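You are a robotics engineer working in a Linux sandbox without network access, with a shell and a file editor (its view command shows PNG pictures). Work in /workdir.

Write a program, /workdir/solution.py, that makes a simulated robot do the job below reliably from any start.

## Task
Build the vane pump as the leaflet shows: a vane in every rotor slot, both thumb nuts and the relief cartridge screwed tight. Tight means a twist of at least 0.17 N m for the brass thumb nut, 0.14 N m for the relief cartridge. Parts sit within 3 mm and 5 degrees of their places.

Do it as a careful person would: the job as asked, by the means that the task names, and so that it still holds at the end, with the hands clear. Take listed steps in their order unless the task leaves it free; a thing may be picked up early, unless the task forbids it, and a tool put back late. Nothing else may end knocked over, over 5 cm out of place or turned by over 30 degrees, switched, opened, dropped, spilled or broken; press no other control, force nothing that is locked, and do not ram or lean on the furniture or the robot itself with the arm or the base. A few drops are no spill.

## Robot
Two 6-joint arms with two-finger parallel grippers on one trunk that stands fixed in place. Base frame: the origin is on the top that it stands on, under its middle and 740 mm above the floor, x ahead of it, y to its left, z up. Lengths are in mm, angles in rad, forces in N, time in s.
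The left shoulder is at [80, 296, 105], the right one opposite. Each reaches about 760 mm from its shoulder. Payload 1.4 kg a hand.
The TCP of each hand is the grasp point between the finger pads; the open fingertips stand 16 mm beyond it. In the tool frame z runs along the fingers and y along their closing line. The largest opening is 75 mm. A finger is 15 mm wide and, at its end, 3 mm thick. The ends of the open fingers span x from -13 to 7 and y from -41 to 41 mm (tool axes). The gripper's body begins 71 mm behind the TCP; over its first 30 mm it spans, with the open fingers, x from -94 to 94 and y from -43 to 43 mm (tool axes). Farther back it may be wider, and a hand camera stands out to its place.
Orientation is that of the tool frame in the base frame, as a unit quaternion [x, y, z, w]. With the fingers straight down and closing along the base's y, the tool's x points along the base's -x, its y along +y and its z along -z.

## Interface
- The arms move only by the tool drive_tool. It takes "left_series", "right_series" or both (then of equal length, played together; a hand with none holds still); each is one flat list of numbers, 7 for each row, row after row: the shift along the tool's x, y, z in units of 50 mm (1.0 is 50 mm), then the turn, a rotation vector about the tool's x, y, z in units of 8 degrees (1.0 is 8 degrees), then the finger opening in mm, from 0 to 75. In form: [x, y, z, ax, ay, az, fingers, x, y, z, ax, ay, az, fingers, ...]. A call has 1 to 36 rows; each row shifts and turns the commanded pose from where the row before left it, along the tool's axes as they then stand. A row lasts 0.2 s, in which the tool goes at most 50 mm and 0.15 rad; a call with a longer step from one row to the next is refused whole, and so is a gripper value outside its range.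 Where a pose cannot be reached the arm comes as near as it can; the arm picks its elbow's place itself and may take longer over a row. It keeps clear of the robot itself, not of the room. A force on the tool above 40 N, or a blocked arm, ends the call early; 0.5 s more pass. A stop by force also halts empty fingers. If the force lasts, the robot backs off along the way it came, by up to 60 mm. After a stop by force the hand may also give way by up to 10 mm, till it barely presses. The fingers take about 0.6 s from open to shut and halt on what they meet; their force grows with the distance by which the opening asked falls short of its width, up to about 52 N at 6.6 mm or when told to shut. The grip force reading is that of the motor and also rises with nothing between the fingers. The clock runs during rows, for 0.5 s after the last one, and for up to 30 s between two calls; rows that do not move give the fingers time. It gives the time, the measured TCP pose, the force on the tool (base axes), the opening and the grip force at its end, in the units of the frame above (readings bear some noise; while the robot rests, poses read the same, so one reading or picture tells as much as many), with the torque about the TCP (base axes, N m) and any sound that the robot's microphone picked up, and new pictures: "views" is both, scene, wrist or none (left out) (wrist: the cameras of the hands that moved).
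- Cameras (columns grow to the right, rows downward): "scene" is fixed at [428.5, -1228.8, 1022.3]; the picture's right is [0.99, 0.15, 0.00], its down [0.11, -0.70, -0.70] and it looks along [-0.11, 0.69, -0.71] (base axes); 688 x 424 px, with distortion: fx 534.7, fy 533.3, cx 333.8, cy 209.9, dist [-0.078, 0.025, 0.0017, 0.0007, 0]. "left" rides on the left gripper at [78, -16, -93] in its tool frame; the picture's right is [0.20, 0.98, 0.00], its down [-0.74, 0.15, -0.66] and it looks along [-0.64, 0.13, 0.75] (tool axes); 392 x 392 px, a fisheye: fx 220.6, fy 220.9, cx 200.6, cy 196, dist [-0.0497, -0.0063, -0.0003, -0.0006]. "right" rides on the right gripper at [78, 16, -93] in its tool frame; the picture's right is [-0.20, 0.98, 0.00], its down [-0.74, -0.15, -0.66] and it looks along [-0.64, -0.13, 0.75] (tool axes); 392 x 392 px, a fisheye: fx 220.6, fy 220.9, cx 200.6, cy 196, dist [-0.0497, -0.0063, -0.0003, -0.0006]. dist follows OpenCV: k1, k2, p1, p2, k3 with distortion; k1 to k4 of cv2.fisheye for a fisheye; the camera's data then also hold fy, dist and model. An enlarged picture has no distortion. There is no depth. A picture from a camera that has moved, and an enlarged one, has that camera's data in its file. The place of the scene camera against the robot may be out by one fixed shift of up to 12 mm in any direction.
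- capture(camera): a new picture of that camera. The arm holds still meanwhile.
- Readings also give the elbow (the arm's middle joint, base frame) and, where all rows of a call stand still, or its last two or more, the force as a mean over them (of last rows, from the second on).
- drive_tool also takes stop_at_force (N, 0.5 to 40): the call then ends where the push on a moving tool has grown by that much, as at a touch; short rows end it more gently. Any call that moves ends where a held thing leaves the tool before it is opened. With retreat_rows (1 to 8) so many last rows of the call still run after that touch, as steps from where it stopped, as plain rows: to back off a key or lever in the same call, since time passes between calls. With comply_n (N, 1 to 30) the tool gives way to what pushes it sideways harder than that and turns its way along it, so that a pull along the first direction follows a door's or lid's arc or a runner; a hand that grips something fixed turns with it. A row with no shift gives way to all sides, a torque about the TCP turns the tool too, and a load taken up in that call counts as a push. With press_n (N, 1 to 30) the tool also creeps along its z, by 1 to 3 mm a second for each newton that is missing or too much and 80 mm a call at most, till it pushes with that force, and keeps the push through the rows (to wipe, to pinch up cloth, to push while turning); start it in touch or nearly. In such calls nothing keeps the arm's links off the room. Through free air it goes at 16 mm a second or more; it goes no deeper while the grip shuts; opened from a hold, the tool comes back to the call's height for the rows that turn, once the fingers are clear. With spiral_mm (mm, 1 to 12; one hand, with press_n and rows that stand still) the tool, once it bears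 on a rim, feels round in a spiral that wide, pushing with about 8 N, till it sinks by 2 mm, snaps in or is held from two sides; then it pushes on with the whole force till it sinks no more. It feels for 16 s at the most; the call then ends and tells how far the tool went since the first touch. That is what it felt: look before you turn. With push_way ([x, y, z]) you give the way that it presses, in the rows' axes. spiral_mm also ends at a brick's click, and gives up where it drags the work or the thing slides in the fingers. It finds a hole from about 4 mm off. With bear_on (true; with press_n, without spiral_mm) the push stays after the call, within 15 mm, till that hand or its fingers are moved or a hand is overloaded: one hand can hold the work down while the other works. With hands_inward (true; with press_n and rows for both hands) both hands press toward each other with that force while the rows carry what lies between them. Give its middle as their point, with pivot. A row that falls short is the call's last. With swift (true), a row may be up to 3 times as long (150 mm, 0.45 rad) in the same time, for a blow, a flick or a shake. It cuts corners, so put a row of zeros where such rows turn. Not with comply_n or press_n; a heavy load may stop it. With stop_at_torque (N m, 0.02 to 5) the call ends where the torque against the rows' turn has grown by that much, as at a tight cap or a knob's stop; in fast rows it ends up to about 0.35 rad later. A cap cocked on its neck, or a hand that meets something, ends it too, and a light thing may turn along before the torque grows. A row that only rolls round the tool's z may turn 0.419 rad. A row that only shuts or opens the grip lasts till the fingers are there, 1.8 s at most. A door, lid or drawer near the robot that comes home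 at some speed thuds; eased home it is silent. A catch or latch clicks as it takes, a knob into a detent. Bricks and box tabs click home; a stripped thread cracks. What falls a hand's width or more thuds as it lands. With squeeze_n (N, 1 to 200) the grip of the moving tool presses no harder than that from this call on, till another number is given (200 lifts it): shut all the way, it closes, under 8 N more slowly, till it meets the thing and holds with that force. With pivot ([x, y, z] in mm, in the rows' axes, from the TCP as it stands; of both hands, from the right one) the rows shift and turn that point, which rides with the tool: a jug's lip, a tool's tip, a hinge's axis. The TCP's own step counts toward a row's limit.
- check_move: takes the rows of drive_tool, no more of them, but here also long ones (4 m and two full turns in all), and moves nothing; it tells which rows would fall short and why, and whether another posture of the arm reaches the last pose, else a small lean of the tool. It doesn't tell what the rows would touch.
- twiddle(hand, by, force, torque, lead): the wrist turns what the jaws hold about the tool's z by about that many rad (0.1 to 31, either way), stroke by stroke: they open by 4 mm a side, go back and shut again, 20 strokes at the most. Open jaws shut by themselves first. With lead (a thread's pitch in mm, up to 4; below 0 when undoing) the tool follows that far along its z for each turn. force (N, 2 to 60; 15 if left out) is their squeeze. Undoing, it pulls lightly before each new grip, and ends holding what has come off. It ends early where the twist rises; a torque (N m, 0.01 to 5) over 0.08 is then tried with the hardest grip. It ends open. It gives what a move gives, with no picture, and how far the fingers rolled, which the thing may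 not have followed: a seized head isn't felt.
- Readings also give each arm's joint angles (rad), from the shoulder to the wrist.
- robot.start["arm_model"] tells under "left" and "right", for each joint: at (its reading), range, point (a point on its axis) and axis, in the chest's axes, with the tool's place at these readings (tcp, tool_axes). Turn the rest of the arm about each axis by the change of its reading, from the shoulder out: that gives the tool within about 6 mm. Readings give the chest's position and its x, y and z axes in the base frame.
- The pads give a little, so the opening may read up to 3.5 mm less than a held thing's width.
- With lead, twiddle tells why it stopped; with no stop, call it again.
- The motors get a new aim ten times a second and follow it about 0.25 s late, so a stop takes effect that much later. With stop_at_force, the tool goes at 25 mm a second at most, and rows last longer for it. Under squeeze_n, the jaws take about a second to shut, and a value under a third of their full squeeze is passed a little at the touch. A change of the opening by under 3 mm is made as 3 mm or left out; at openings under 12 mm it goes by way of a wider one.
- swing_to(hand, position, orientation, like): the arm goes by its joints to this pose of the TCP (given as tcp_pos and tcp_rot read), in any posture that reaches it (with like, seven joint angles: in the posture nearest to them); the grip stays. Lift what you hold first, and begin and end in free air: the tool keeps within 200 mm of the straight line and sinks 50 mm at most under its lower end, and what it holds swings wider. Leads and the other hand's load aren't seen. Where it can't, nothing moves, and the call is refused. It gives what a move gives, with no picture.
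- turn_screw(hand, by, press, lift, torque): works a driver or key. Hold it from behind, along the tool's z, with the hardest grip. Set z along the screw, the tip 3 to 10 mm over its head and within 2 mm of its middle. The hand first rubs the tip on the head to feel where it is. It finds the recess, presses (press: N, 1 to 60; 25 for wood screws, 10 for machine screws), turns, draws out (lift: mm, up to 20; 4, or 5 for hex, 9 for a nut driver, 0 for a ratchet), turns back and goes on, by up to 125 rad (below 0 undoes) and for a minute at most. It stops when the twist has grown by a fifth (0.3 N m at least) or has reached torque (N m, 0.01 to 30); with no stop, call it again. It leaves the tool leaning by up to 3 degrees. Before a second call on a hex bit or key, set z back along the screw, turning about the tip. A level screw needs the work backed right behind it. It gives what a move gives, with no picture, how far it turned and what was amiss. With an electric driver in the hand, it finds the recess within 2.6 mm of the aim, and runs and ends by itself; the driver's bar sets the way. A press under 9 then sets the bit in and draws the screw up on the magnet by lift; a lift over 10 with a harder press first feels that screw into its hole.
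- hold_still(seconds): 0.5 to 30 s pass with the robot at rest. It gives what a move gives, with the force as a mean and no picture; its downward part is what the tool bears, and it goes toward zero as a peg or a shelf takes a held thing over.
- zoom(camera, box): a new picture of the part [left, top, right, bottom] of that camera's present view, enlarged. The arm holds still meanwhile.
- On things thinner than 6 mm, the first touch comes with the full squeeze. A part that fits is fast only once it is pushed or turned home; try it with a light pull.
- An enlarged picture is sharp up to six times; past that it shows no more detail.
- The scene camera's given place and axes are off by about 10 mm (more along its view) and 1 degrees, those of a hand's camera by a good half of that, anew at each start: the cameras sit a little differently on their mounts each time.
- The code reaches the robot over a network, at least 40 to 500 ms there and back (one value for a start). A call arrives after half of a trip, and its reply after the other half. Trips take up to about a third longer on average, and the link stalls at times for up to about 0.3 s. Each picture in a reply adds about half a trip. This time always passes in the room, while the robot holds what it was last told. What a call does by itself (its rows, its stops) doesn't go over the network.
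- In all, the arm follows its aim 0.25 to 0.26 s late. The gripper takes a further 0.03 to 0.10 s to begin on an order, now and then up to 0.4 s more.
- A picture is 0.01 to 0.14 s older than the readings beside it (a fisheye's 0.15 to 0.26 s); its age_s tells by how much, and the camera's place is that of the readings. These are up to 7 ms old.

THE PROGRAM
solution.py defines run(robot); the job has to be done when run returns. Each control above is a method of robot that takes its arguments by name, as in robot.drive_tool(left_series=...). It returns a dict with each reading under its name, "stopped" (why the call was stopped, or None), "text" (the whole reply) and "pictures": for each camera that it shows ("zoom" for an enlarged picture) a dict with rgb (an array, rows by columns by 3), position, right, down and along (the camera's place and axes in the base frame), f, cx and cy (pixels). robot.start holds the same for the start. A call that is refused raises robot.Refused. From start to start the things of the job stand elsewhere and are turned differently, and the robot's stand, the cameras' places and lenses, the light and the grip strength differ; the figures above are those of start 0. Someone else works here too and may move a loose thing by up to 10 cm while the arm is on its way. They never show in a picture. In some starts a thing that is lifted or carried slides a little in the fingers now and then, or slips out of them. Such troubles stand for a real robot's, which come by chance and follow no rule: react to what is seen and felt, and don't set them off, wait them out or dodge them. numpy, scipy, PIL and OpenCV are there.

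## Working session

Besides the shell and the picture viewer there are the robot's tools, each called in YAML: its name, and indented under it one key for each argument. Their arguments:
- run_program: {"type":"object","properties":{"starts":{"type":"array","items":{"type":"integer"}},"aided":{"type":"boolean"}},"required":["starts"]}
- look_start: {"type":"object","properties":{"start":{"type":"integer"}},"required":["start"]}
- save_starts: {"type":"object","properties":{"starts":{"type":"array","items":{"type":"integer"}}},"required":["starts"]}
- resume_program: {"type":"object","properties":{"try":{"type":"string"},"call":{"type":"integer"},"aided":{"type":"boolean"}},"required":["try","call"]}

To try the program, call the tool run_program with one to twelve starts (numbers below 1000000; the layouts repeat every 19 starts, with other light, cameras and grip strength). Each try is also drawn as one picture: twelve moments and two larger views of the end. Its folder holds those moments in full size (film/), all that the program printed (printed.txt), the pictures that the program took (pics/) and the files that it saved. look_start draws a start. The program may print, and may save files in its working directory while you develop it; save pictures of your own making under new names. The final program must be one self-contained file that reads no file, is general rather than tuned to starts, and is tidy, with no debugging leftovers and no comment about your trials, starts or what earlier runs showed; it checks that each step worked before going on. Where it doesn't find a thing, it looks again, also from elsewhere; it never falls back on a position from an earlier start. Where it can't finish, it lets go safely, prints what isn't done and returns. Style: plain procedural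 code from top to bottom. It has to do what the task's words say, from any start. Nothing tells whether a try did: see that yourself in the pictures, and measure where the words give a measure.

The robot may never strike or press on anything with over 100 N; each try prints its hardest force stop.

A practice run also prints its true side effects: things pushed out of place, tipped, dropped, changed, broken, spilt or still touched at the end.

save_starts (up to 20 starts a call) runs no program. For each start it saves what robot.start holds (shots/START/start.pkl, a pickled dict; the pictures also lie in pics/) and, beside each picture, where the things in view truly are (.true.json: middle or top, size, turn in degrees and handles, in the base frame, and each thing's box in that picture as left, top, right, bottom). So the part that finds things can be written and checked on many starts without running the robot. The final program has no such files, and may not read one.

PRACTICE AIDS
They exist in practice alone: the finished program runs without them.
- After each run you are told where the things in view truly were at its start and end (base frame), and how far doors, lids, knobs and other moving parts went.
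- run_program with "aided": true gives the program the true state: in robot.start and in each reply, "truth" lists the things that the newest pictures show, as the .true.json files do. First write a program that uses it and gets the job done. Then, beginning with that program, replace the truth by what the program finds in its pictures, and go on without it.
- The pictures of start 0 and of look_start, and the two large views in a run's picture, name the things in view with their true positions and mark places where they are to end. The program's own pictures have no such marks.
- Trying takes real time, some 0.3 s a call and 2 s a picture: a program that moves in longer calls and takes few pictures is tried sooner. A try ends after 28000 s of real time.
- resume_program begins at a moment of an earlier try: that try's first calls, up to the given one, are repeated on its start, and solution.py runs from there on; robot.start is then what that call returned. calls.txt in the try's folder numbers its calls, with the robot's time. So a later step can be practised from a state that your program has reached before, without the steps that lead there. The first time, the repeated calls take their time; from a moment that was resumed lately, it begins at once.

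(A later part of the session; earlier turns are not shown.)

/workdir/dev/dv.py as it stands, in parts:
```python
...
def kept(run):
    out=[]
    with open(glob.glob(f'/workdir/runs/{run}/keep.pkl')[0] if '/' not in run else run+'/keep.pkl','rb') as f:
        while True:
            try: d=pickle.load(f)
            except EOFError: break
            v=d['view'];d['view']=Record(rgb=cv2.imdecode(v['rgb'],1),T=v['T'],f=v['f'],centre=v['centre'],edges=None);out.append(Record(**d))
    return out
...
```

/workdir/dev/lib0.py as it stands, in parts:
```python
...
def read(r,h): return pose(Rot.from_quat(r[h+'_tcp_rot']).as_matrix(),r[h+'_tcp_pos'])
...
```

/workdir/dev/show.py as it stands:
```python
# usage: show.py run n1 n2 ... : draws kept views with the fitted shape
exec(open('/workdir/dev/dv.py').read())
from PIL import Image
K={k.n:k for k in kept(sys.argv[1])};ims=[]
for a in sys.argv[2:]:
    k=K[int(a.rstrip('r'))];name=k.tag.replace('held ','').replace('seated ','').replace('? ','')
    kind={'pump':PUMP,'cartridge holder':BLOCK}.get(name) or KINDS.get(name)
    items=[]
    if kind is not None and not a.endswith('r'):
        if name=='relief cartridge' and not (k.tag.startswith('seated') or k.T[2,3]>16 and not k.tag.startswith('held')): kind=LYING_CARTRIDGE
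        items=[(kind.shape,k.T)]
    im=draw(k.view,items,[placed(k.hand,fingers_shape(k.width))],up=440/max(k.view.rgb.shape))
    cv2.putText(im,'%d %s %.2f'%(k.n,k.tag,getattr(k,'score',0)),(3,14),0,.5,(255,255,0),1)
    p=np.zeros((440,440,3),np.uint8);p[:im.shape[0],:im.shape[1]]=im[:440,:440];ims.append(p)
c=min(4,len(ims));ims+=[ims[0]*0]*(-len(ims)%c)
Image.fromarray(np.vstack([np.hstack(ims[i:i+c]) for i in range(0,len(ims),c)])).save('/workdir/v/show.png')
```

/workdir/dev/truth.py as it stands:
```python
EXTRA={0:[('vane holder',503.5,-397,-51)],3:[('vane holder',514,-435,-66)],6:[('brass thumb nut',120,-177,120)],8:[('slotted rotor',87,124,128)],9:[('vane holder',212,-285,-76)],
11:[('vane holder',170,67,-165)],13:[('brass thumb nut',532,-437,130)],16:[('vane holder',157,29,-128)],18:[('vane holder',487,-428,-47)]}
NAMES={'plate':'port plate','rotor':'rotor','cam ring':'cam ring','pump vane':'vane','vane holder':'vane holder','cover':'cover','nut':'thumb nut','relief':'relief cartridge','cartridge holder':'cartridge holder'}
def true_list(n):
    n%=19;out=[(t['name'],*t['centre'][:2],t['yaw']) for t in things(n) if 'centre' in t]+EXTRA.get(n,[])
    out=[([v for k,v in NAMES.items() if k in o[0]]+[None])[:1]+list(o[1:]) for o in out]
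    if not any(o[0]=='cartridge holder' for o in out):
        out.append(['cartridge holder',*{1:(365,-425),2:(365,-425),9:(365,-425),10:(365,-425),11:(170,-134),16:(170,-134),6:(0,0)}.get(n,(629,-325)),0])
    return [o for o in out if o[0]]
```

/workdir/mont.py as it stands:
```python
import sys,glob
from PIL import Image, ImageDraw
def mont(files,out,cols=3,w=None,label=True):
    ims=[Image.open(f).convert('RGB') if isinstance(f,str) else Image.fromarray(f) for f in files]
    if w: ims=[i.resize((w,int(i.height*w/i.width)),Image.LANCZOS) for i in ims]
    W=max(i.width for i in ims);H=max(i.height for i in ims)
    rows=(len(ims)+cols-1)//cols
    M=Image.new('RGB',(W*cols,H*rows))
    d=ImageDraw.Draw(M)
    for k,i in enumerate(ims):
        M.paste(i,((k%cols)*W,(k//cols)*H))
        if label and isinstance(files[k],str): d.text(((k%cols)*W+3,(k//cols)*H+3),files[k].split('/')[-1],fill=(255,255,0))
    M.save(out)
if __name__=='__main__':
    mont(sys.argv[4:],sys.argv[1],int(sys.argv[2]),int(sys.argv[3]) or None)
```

```bash
cd /workdir; cat > dev/multi.sh <<'E'
#!/bin/bash
# multi.sh "run a b c d" "run a b c d" ... : one row for each
i=0; for a in "$@"; do python dev/show.py $a; cp v/show.png v/row$i.png; i=$((i+1)); done
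python - $i <<'P'
import sys;from PIL import Image;import numpy as np
R=[np.array(Image.open(f'/workdir/v/row{i}.png')) for i in range(int(sys.argv[1]))];W=max(r.shape[1] for r in R)
Image.fromarray(np.vstack([np.pad(r,((0,0),(0,W-r.shape[1]),(0,0))) for r in R])).save('/workdir/v/a.png')
P
E
chmod +x dev/multi.sh; dev/multi.sh "024_start47 144r 151r 173r 177r" "024_start48 153r 156 156r 157r" "024_start41 128 129 124 113" 
```

```text
(no output)
```

View /workdir/v/a.png

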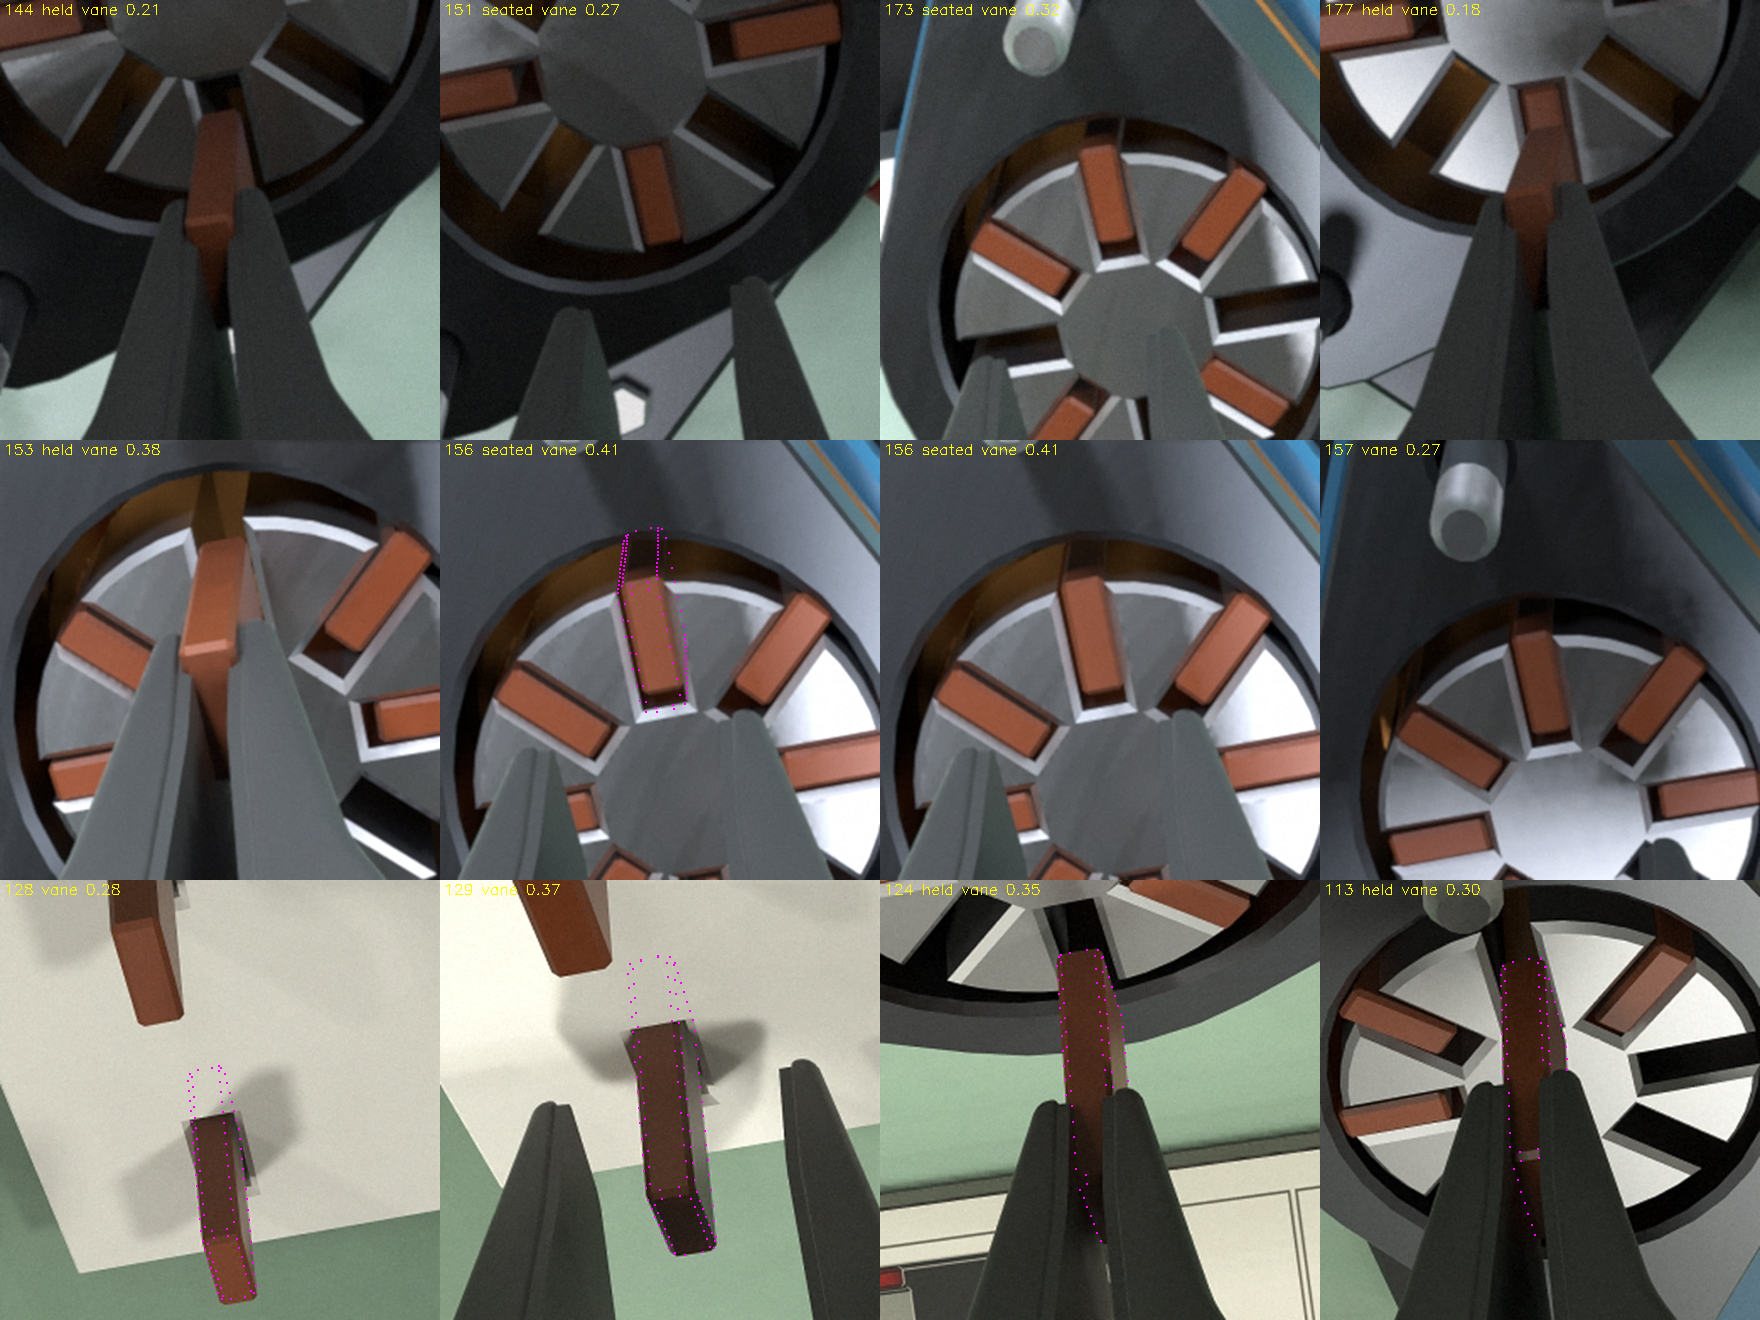

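```bash
cd /workdir; grep -v "? \|wide\|CHECKP" runs/024_start51/log.txt | grep -A16 "STEP 14" | cut -c1-150; grep "? thumb" runs/024_start51/log.txt | cut -c1-120; grep -A36 "^1124.0 TROUBLE" runs/024_start40/log.txt | cut -c1-130; python - <<'E'
exec(open('/workdir/dev/dv.py').read())
for r in ('024_start51','024_start40'):
    k=kept(r)[-1]
    print([(n,T[:3,3].round(),round(d)) for n,T,d in k.things if n!='vane'])
E
python dev/t21.py 13 2
```

```text
 990.3 STEP 14 fit_nut [-40.0]
 996.6 #203 thumb nut r f1016 score 0.44 len 1310 [-3.45  1.95 -4.62 -0.09  0.75 -0.15]
1012.9 #204 thumb nut l f1462 score 0.30 len 975 [ 2.46 -3.96  6.27 -0.25 -0.72  0.54]
1012.9 #205 thumb nut l f1462 score 0.32 len 978 [ -0.9    2.3    0.48   0.14   0.12 -14.66]
1030.0 #206 thumb nut r f1078 score 0.45 len 1361 [-2.05  1.54 -5.29 -0.2   0.61 -0.55]
1047.0 #207 thumb nut l f1462 score 0.30 len 982 [ 2.85 -4.17  6.64 -0.34 -0.85  0.44]
1047.0 #208 thumb nut l f1462 score 0.32 len 987 [-0.9   1.26  0.68  0.19  0.15  0.02]
1064.0 #209 thumb nut r f1076 score 0.46 len 1353 [-1.27  2.65 -7.04  0.16  0.63 -0.44]
1080.7 #210 thumb nut l f1462 score 0.31 len 988 [ 1.06 -2.66  5.39 -0.34 -0.52  0.64]
1080.7 #211 thumb nut l f1462 score 0.31 len 992 [-0.66  0.98  0.68  0.15 -0.05 -0.19]
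1098.2 #212 thumb nut r f1078 score 0.46 len 1355 [-0.59  2.03 -5.94  0.15  0.57 -0.42]
1114.9 #213 thumb nut l f1462 score 0.30 len 993 [ 1.57 -1.32  5.77 -0.23 -0.73  0.57]
1114.9 #214 thumb nut l f1462 score 0.31 len 997 [-0.9   1.22  0.77  0.2   0.14  0.15]
1114.9 TROUBLE the thumb nut does not come within reach
1114.9     fetch:98 < start_nut:119 < fit_nut:140 < attempt:49
1138.9 #215 thumb nut r f1083 score 0.45 len 1355 [-1.1   0.14 -6.5   0.11  0.59 -0.73]
1155.8 #216 thumb nut l f1462 score 0.32 len 987 [ 2.54 -4.    5.68 -0.44 -0.8   0.44]
  99.2 #12 ? thumb nut r f1462 score 0.40 len 993 [ 6.19 -3.62 -2.73 -0.28  0.51 13.73]
  99.2 #13 ? thumb nut r f1462 score 0.38 len 847 [-0.77 -3.11 -0.37 -0.33  0.22 13.3 ]
1124.0 TROUBLE the thumb nut is not where it was
1124.0     sight_or_lose:229 < pick:83 < fetch:96 < start_nut:119 < fit_nut:140 < attempt:49
1133.2 #206 wide r f206 score 0.00 len 0 [0. 0. 0. 0. 0. 0.]
1135.3 #207 wide r f206 score 0.00 len 0 [0. 0. 0. 0. 0. 0.]
1138.7 #208 wide r f206 score 0.00 len 0 [0. 0. 0. 0. 0. 0.]
1142.2 #209 wide r f206 score 0.00 len 0 [0. 0. 0. 0. 0. 0.]
1142.2 #210 ? thumb nut r f1462 score 0.03 len 618 [ 4.84 -2.58  2.96 -0.01  0.37  2.03]
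1142.2 #211 ? thumb nut r f1462 score 0.06 len 1690 [ 4.98 -1.06 -3.44 -2.72  0.61  4.87]
1151.3 #212 wide r f206 score 0.00 len 0 [0. 0. 0. 0. 0. 0.]
1155.0 #213 wide r f206 score 0.00 len 0 [0. 0. 0. 0. 0. 0.]
1158.4 #214 wide r f206 score 0.00 len 0 [0. 0. 0. 0. 0. 0.]
1161.9 #215 wide r f206 score 0.00 len 0 [0. 0. 0. 0. 0. 0.]
1161.9 #216 ? thumb nut r f1462 score 0.16 len 631 [13.86 -6.1  -0.92 -1.62 -0.68 -4.29]
1167.5 #217 wide r f206 score 0.00 len 0 [0. 0. 0. 0. 0. 0.]
1167.5 #218 ? thumb nut r f1462 score 0.03 len 1166 [ 7.87 -1.86  0.34  0.48  0.09  6.59]
1167.5 #219 ? thumb nut r f1462 score 0.04 len 981 [-17.89  -5.95   3.32   0.66   0.76   8.59]
1167.5 #220 ? thumb nut r f1462 score 0.09 len 498 [-14.18 -20.54  -9.66   0.49  -0.25  23.46]
1167.5 #221 ? thumb nut r f1462 score 0.02 len 1027 [-15.83  -3.92   2.23   0.72  -0.12   5.4 ]
1167.5 #222 ? thumb nut r f1462 score 0.03 len 996 [-14.02  -4.95   1.67   0.54  -0.07   5.08]
1167.5 #223 ? thumb nut r f1462 score 0.03 len 1127 [17.22  2.59  0.37 -0.54 -0.11 -7.08]
1182.7 #224 wide r f206 score 0.00 len 0 [0. 0. 0. 0. 0. 0.]
1182.7 #225 ? thumb nut r f1462 score 0.07 len 1282 [ 8.78 -2.15 -0.27 -0.02 -0.91  6.04]
1182.7 #226 ? thumb nut r f1462 score 0.03 len 1114 [ 5.92  6.71  0.23  0.12 -0.06 10.73]
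1196.9 #227 wide l f206 score 0.00 len 0 [0. 0. 0. 0. 0. 0.]
1206.5 #228 wide l f206 score 0.00 len 0 [0. 0. 0. 0. 0. 0.]
1210.0 #229 wide l f206 score 0.00 len 0 [0. 0. 0. 0. 0. 0.]
1210.0 #230 ? thumb nut l f1462 score 0.20 len 796 [-21.45  12.01   1.02   1.44   0.36   1.74]
1214.4 #231 wide l f206 score 0.00 len 0 [0. 0. 0. 0. 0. 0.]
1214.4 #232 ? thumb nut l f1462 score 0.36 len 786 [-4.8  -8.32  0.75  0.74  0.53  4.05]
1226.5 #233 thumb nut r f894 score 0.37 len 1216 [-3.47 -2.86  1.02  0.28  0.14 -0.33]
1243.0 #234 thumb nut l f1462 score 0.38 len 1265 [ 0.33 -0.32  0.68 -0.48 -0.2   0.19]
1253.3 TROUBLE no arm can fetch the thumb nut
1253.3     relay:82 < fetch:97 < start_nut:119 < fit_nut:140 < attempt:49
1258.2 TROUBLE no arm can fetch the thumb nut
1258.2     relay:82 < fetch:97 < start_nut:119 < fit_nut:140 < attempt:49
1263.0 TROUBLE no arm can fetch the thumb nut
1263.0     relay:82 < fetch:97 < start_nut:119 < fit_nut:140 < attempt:49
[('pump body', array([ 306., -121.,    0.]), 0), ('leaflet', array([487.,  29.,   0.]), 10), ('thumb nut', array([ 577., -235.,    0.]), 12), ('thumb nut', array([ 516., -442.,    2.]), 6), ('relief cartridge', array([ 683., -425.,   12.]), 15), ('vane holder', array([ 442., -342.,   -3.]), 0), ('cartridge holder', array([ 620., -329.,    0.]), 14), ('cam ring', array([ 306., -121.,   52.]), 0), ('cover', array([ 305., -121.,   77.]), 0), ('port plate', array([ 306., -121.,   44.]), 0), ('rotor', array([ 306., -121.,   52.]), 0)]
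[('pump body', array([ 289., -160.,   -1.]), 0), ('leaflet', array([ 516., -186.,    0.]), 10), ('relief cartridge', array([ 208., -638.,   12.]), 11), ('vane holder', array([ 187., -468.,    0.]), 0), ('cartridge holder', array([ 362., -533.,    0.]), 10), ('cam ring', array([ 289., -160.,   51.]), 0), ('rotor', array([ 289., -160.,   51.]), 0), ('cover', array([ 289., -160.,   75.]), 0), ('port plate', array([ 289., -160.,   43.]), 0), ('thumb nut', array([ 289., -120.,   88.]), 0), ('thumb nut', array([  93., -176.,    1.]), 0)]
13 plat:0 roto:28 ring:10 v:0 v:0 v:0 v:0 v:0 v:0 v:0 v:10 cove:0 nut:R20>0(4.1) nut:0(4.1) cart:R44>35(2.2) 13s
2 plat:0 roto:0 ring:0 v:0 v:0 v:0 v:0 v:0 v:0 v:0 v:0 cove:28 nut:R28>0(4.1) nut:0(4.2) cart:35(1.8) 10s
```

```bash
cd /workdir; for r in runs/024_start*; do echo $r $(grep -v "? \|wide\|CHECKP" $r/log.txt | awk '/STEP/{printf "%s:%d ",$3,$1} /dipped/{n++} /seated/{m++} END{print "dips",n,"seated",m}'); done; grep -h "tighten\|pulled" runs/024_start*/log.txt | cut -c1-170;  grep -h "seated" runs/024_start*/log.txt | grep -v vane | awk '{print $4,$5,$0}' | sort | cut -c1-135 | awk 'NR%2==0'
```

```text
runs/024_start38 0:0 1:19 2:219 3:280 4:329 5:382 6:430 7:465 8:503 9:542 10:577 11:641 12:710 13:812 dips 11 seated 11
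runs/024_start39 0:0 1:19 2:115 3:188 4:230 5:290 6:335 7:384 8:419 9:461 10:507 11:548 12:585 13:633 14:793 15:1117 16:1443 17:1843 dips 15 seated 22
runs/024_start40 0:0 1:20 2:218 3:279 4:323 5:369 6:418 7:462 8:517 9:558 10:612 11:646 12:694 13:733 14:776 15:1116 dips 13 seated 15
runs/024_start41 0:0 1:19 2:117 3:171 4:217 5:281 6:325 7:364 8:406 9:448 10:494 11:533 12:647 13:687 14:756 15:1094 16:1466 17:1785 dips 16 seated 21
runs/024_start43 0:0 1:16 2:99 3:149 4:200 dips 2 seated 2
runs/024_start45 0:0 1:16 2:98 3:142 4:180 5:229 6:269 7:299 8:331 9:369 10:402 11:434 12:494 13:536 dips 11 seated 11
runs/024_start46 0:0 1:16 2:248 3:296 dips 1 seated 1
runs/024_start47 0:0 1:17 2:219 3:278 4:313 5:368 6:410 7:450 8:555 9:591 10:677 dips 21 seated 9
runs/024_start48 0:0 1:17 2:206 3:294 4:343 5:384 6:431 7:467 8:499 9:535 10:568 11:610 dips 23 seated 10
runs/024_start49 0:0 1:16 2:99 3:208 4:250 5:314 6:353 7:385 8:416 9:450 10:481 11:520 12:560 13:592 14:630 15:979 16:1393 17:1702 dips 15 seated 21
runs/024_start50 0:0 1:16 2:107 3:206 4:277 5:322 6:367 7:405 8:450 9:486 10:524 11:555 12:608 13:653 14:692 15:1013 16:1372 17:1585 dips 16 seated 21
runs/024_start51 0:0 1:20 2:247 3:311 4:431 5:526 6:583 7:628 8:690 9:739 10:785 11:829 12:873 13:922 14:990 dips 13 seated 12
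 841.5 pulled 5.852799740435415 5.6025951659318025
1111.6 tighten 0.053333333333333344 [0.24 0.35 0.36 0.34]
1160.6 pulled 5.817362674585084 6.463606528593658
1437.3 tighten 0.06 [0.11 0.16 0.2  0.22 0.2  0.26 0.28 0.28 0.3  0.33 0.36 0.39]
1798.8 tighten 0.06666666666666667 [0.13 0.11 0.15 0.18 0.17 0.17 0.22 0.27 0.23 0.25 0.24 0.39]
1837.8 tighten 0.056666666666666664 [0.22 0.49 0.61]
 832.6 pulled 5.054944348374391 5.418431433678663
1110.0 tighten 0.04666666666666667 [0.13 0.19 0.16 0.18 0.17 0.25 0.23 0.23 0.24 0.26 0.3  0.3  0.28 0.31 0.35 0.37]
 806.0 pulled 4.667420754705049 5.004961147335237
1088.5 tighten 0.04666666666666667 [0.23 0.22 0.24 0.23 0.23 0.3  0.29 0.37 0.32 0.4 ]
1191.0 pulled 5.804662177058617 5.886574264371632
1459.9 tighten 0.05333333333333334 [0.14 0.14 0.18 0.18 0.22 0.21 0.24 0.26 0.27 0.33 0.34 0.34 0.37]
1778.7 tighten 0.05666666666666667 [0.24 0.24 0.28 0.34]
 722.8 pulled 7.241212575267866 7.389808794910422
 973.8 tighten 0.04666666666666667 [0.15 0.22 0.19 0.23 0.25 0.26 0.31 0.22 0.28 0.28 0.35 0.31 0.35 0.35 0.44]
1132.5 pulled 7.408225839397758 7.197012129351663
1388.0 tighten 0.05333333333333334 [0.14 0.15 0.16 0.2  0.21 0.22 0.25 0.2  0.27 0.28 0.29 0.35 0.35 0.38]
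1697.5 tighten 0.036666666666666674 [0.18 0.2  0.19 0.2  0.25 0.3  0.24 0.25 0.26 0.32 0.38]
 742.1 pulled 4.596675410641765 4.797187445465454
1008.3 tighten 0.06 [0.15 0.11 0.17 0.19 0.19 0.19 0.23 0.27 0.3  0.29 0.3  0.3  0.36 0.36 0.38]
1108.9 pulled 6.1470329658474725 6.310815677444381
1366.9 tighten 0.06666666666666667 [0.13 0.15 0.18 0.19 0.22 0.24 0.22 0.22 0.26 0.26 0.25 0.31 0.29 0.33 0.35 0.35]
1580.4 tighten 0.043333333333333335 [0.21 0.24 0.27 0.27 0.25 0.29 0.32]
cam ring  281.6 #66 seated cam ring r f462 score 0.47 len 2523 [-0.49 -0.11  0.92 -0.11  0.21  0.34]
cam ring  314.2 #73 seated cam ring l f415 score 0.45 len 2545 [ 0.87  0.44  1.41  1.27 -1.1   0.19]
cam ring  368.0 #118 seated cam ring r f493 score 0.35 len 2523 [ 0.61 -0.65  0.37 -0.06 -0.4   0.28]
cam ring  382.2 #87 seated cam ring r f390 score 0.52 len 2535 [-0.57 -0.04  0.69  0.2   0.01 -0.12]
cam ring  526.9 #102 seated cam ring r f506 score 0.57 len 2847 [-0.09 -0.06  0.7   0.17  0.35 -0.1 ]
cover r  692.2 #188 seated cover r f551 score 0.51 len 1479 [-0.27  1.21  0.47  0.08 -0.16 -0.21]
cover r  776.8 #177 seated cover r f518 score 0.48 len 1586 [ 0.22 -0.09 -1.41  0.65  0.4   0.19]
cover r  990.3 #202 seated cover r f532 score 0.60 len 1484 [-0.27 -0.54  0.26 -0.3  -0.15  0.28]
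port plate  149.9 #40 seated port plate r f464 score 0.49 len 2191 [ 0.33  0.86  0.5   0.05 -0.1  -0.1 ]
port plate  188.9 #44 seated port plate r f391 score 0.57 len 2054 [ 0.01  0.22  0.24  0.05 -0.1  -0.1 ]
port plate  208.0 #49 seated port plate l f422 score 0.51 len 2085 [ 0.39 -0.92  0.25 -0.16  0.21  0.07]
port plate  279.3 #60 seated port plate r f465 score 0.38 len 2166 [-0.16 -0.07  0.17  0.4   0.08 -0.08]
port plate  294.4 #62 seated port plate r f424 score 0.40 len 2261 [-0.32 -0.3   0.26 -0.    0.43  0.01]
port plate  311.1 #65 seated port plate r f472 score 0.48 len 2278 [-0.14  0.07  0.52  0.38 -0.29  0.22]
relief cartridge 1417.6 #260 seated relief cartridge r f1308 score 0.46 len 2201 [-0.66  2.19  4.24  0.62  0.21 -0.6 ]
relief cartridge 1503.4 #249 seated relief cartridge l f1242 score 0.50 len 2364 [ 0.89  1.63  4.23  0.4  -0.04  0.67]
relief cartridge 1549.5 #243 seated relief cartridge r f1138 score 0.51 len 2367 [ 0.33  0.32  4.24  0.16  0.08 11.92]
relief cartridge 1582.1 #245 seated relief cartridge r f1264 score 0.43 len 2384 [ -0.15   0.48   3.9    0.03   0.17 -12.4 ]
relief cartridge 1702.9 #260 seated relief cartridge l f1165 score 0.49 len 2218 [ 0.07 -0.42 -0.19  0.09  0.05  0.54]
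relief cartridge 1813.5 #263 seated relief cartridge r f1146 score 0.51 len 2397 [ 0.28  0.39  0.74  0.02  0.08 11.35]
rotor l  250.2 #59 seated rotor l f830 score 0.54 len 4329 [ 0.47 -0.38  0.   -0.05  0.05  0.1 ]
rotor r  200.5 #54 seated rotor r f894 score 0.55 len 4323 [ 0.4   0.47  0.02  0.16  0.07 -0.39]
rotor r  230.2 #56 seated rotor r f761 score 0.61 len 4299 [-0.34  0.28  0.26 -0.03 -0.06  0.09]
rotor r  313.7 #104 seated rotor r f939 score 0.45 len 4389 [ 0.21  0.04  0.4  -0.03  0.09 -0.5 ]
rotor r  329.4 #74 seated rotor r f786 score 0.60 len 4333 [-0.39 -0.25  0.41  0.01  0.13  0.33]
rotor r  431.3 #88 seated rotor r f809 score 0.71 len 2984 [ 0.27  0.1  -0.01 -0.05 -0.01  0.16]
thumb nut  739.4 #180 seated thumb nut l f1462 score 0.52 len 2893 [0.22 0.11 5.87 0.06 0.19 8.9 ]
thumb nut  758.3 #204 seated thumb nut r f1462 score 0.58 len 2748 [ 0.52  0.8   4.98 -0.1   0.5  -4.33]
thumb nut  824.3 #183 seated thumb nut r f1462 score 0.54 len 2641 [ 0.31 -0.07  5.62  0.17  0.28 -1.98]
thumb nut  845.5 #185 seated thumb nut r f1462 score 0.51 len 3125 [ 0.4  -0.1   6.56 -0.01 -0.17  0.41]
thumb nut  859.0 #187 seated thumb nut r f1462 score 0.56 len 3127 [-0.11  0.03  5.94 -0.22  0.04  0.31]
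thumb nut 1013.7 #216 seated thumb nut r f1462 score 0.51 len 2657 [-0.05 -0.38 -0.39  0.07 -0.03  1.99]
thumb nut 1112.3 #235 seated thumb nut r f1462 score 0.46 len 2665 [-0.37 -0.48  6.1  -0.32  0.04 10.4 ]
thumb nut 1117.7 #199 seated thumb nut r f1442 score 0.61 len 3140 [ 0.43  0.31 -0.6   0.04  0.48 11.15]
thumb nut 1136.0 #218 seated thumb nut l f1462 score 0.55 len 2997 [-0.32  0.79  5.98 -0.37  0.16  8.04]
thumb nut 1164.4 #209 seated thumb nut r f1462 score 0.57 len 3203 [ 0.11 -0.34  6.38  0.02 -0.21  9.95]
thumb nut 1195.0 #212 seated thumb nut r f1462 score 0.42 len 2726 [-0.1   0.04  6.01 -0.13 -0.09 -4.34]
thumb nut 1372.3 #249 seated thumb nut r f1462 score 0.51 len 2607 [-0.34 -1.15  0.83 -0.15  0.08  8.38]
thumb nut 1443.2 #223 seated thumb nut r f1462 score 0.55 len 3095 [ 0.29 -0.12  0.47  0.28  0.18  2.77]
```

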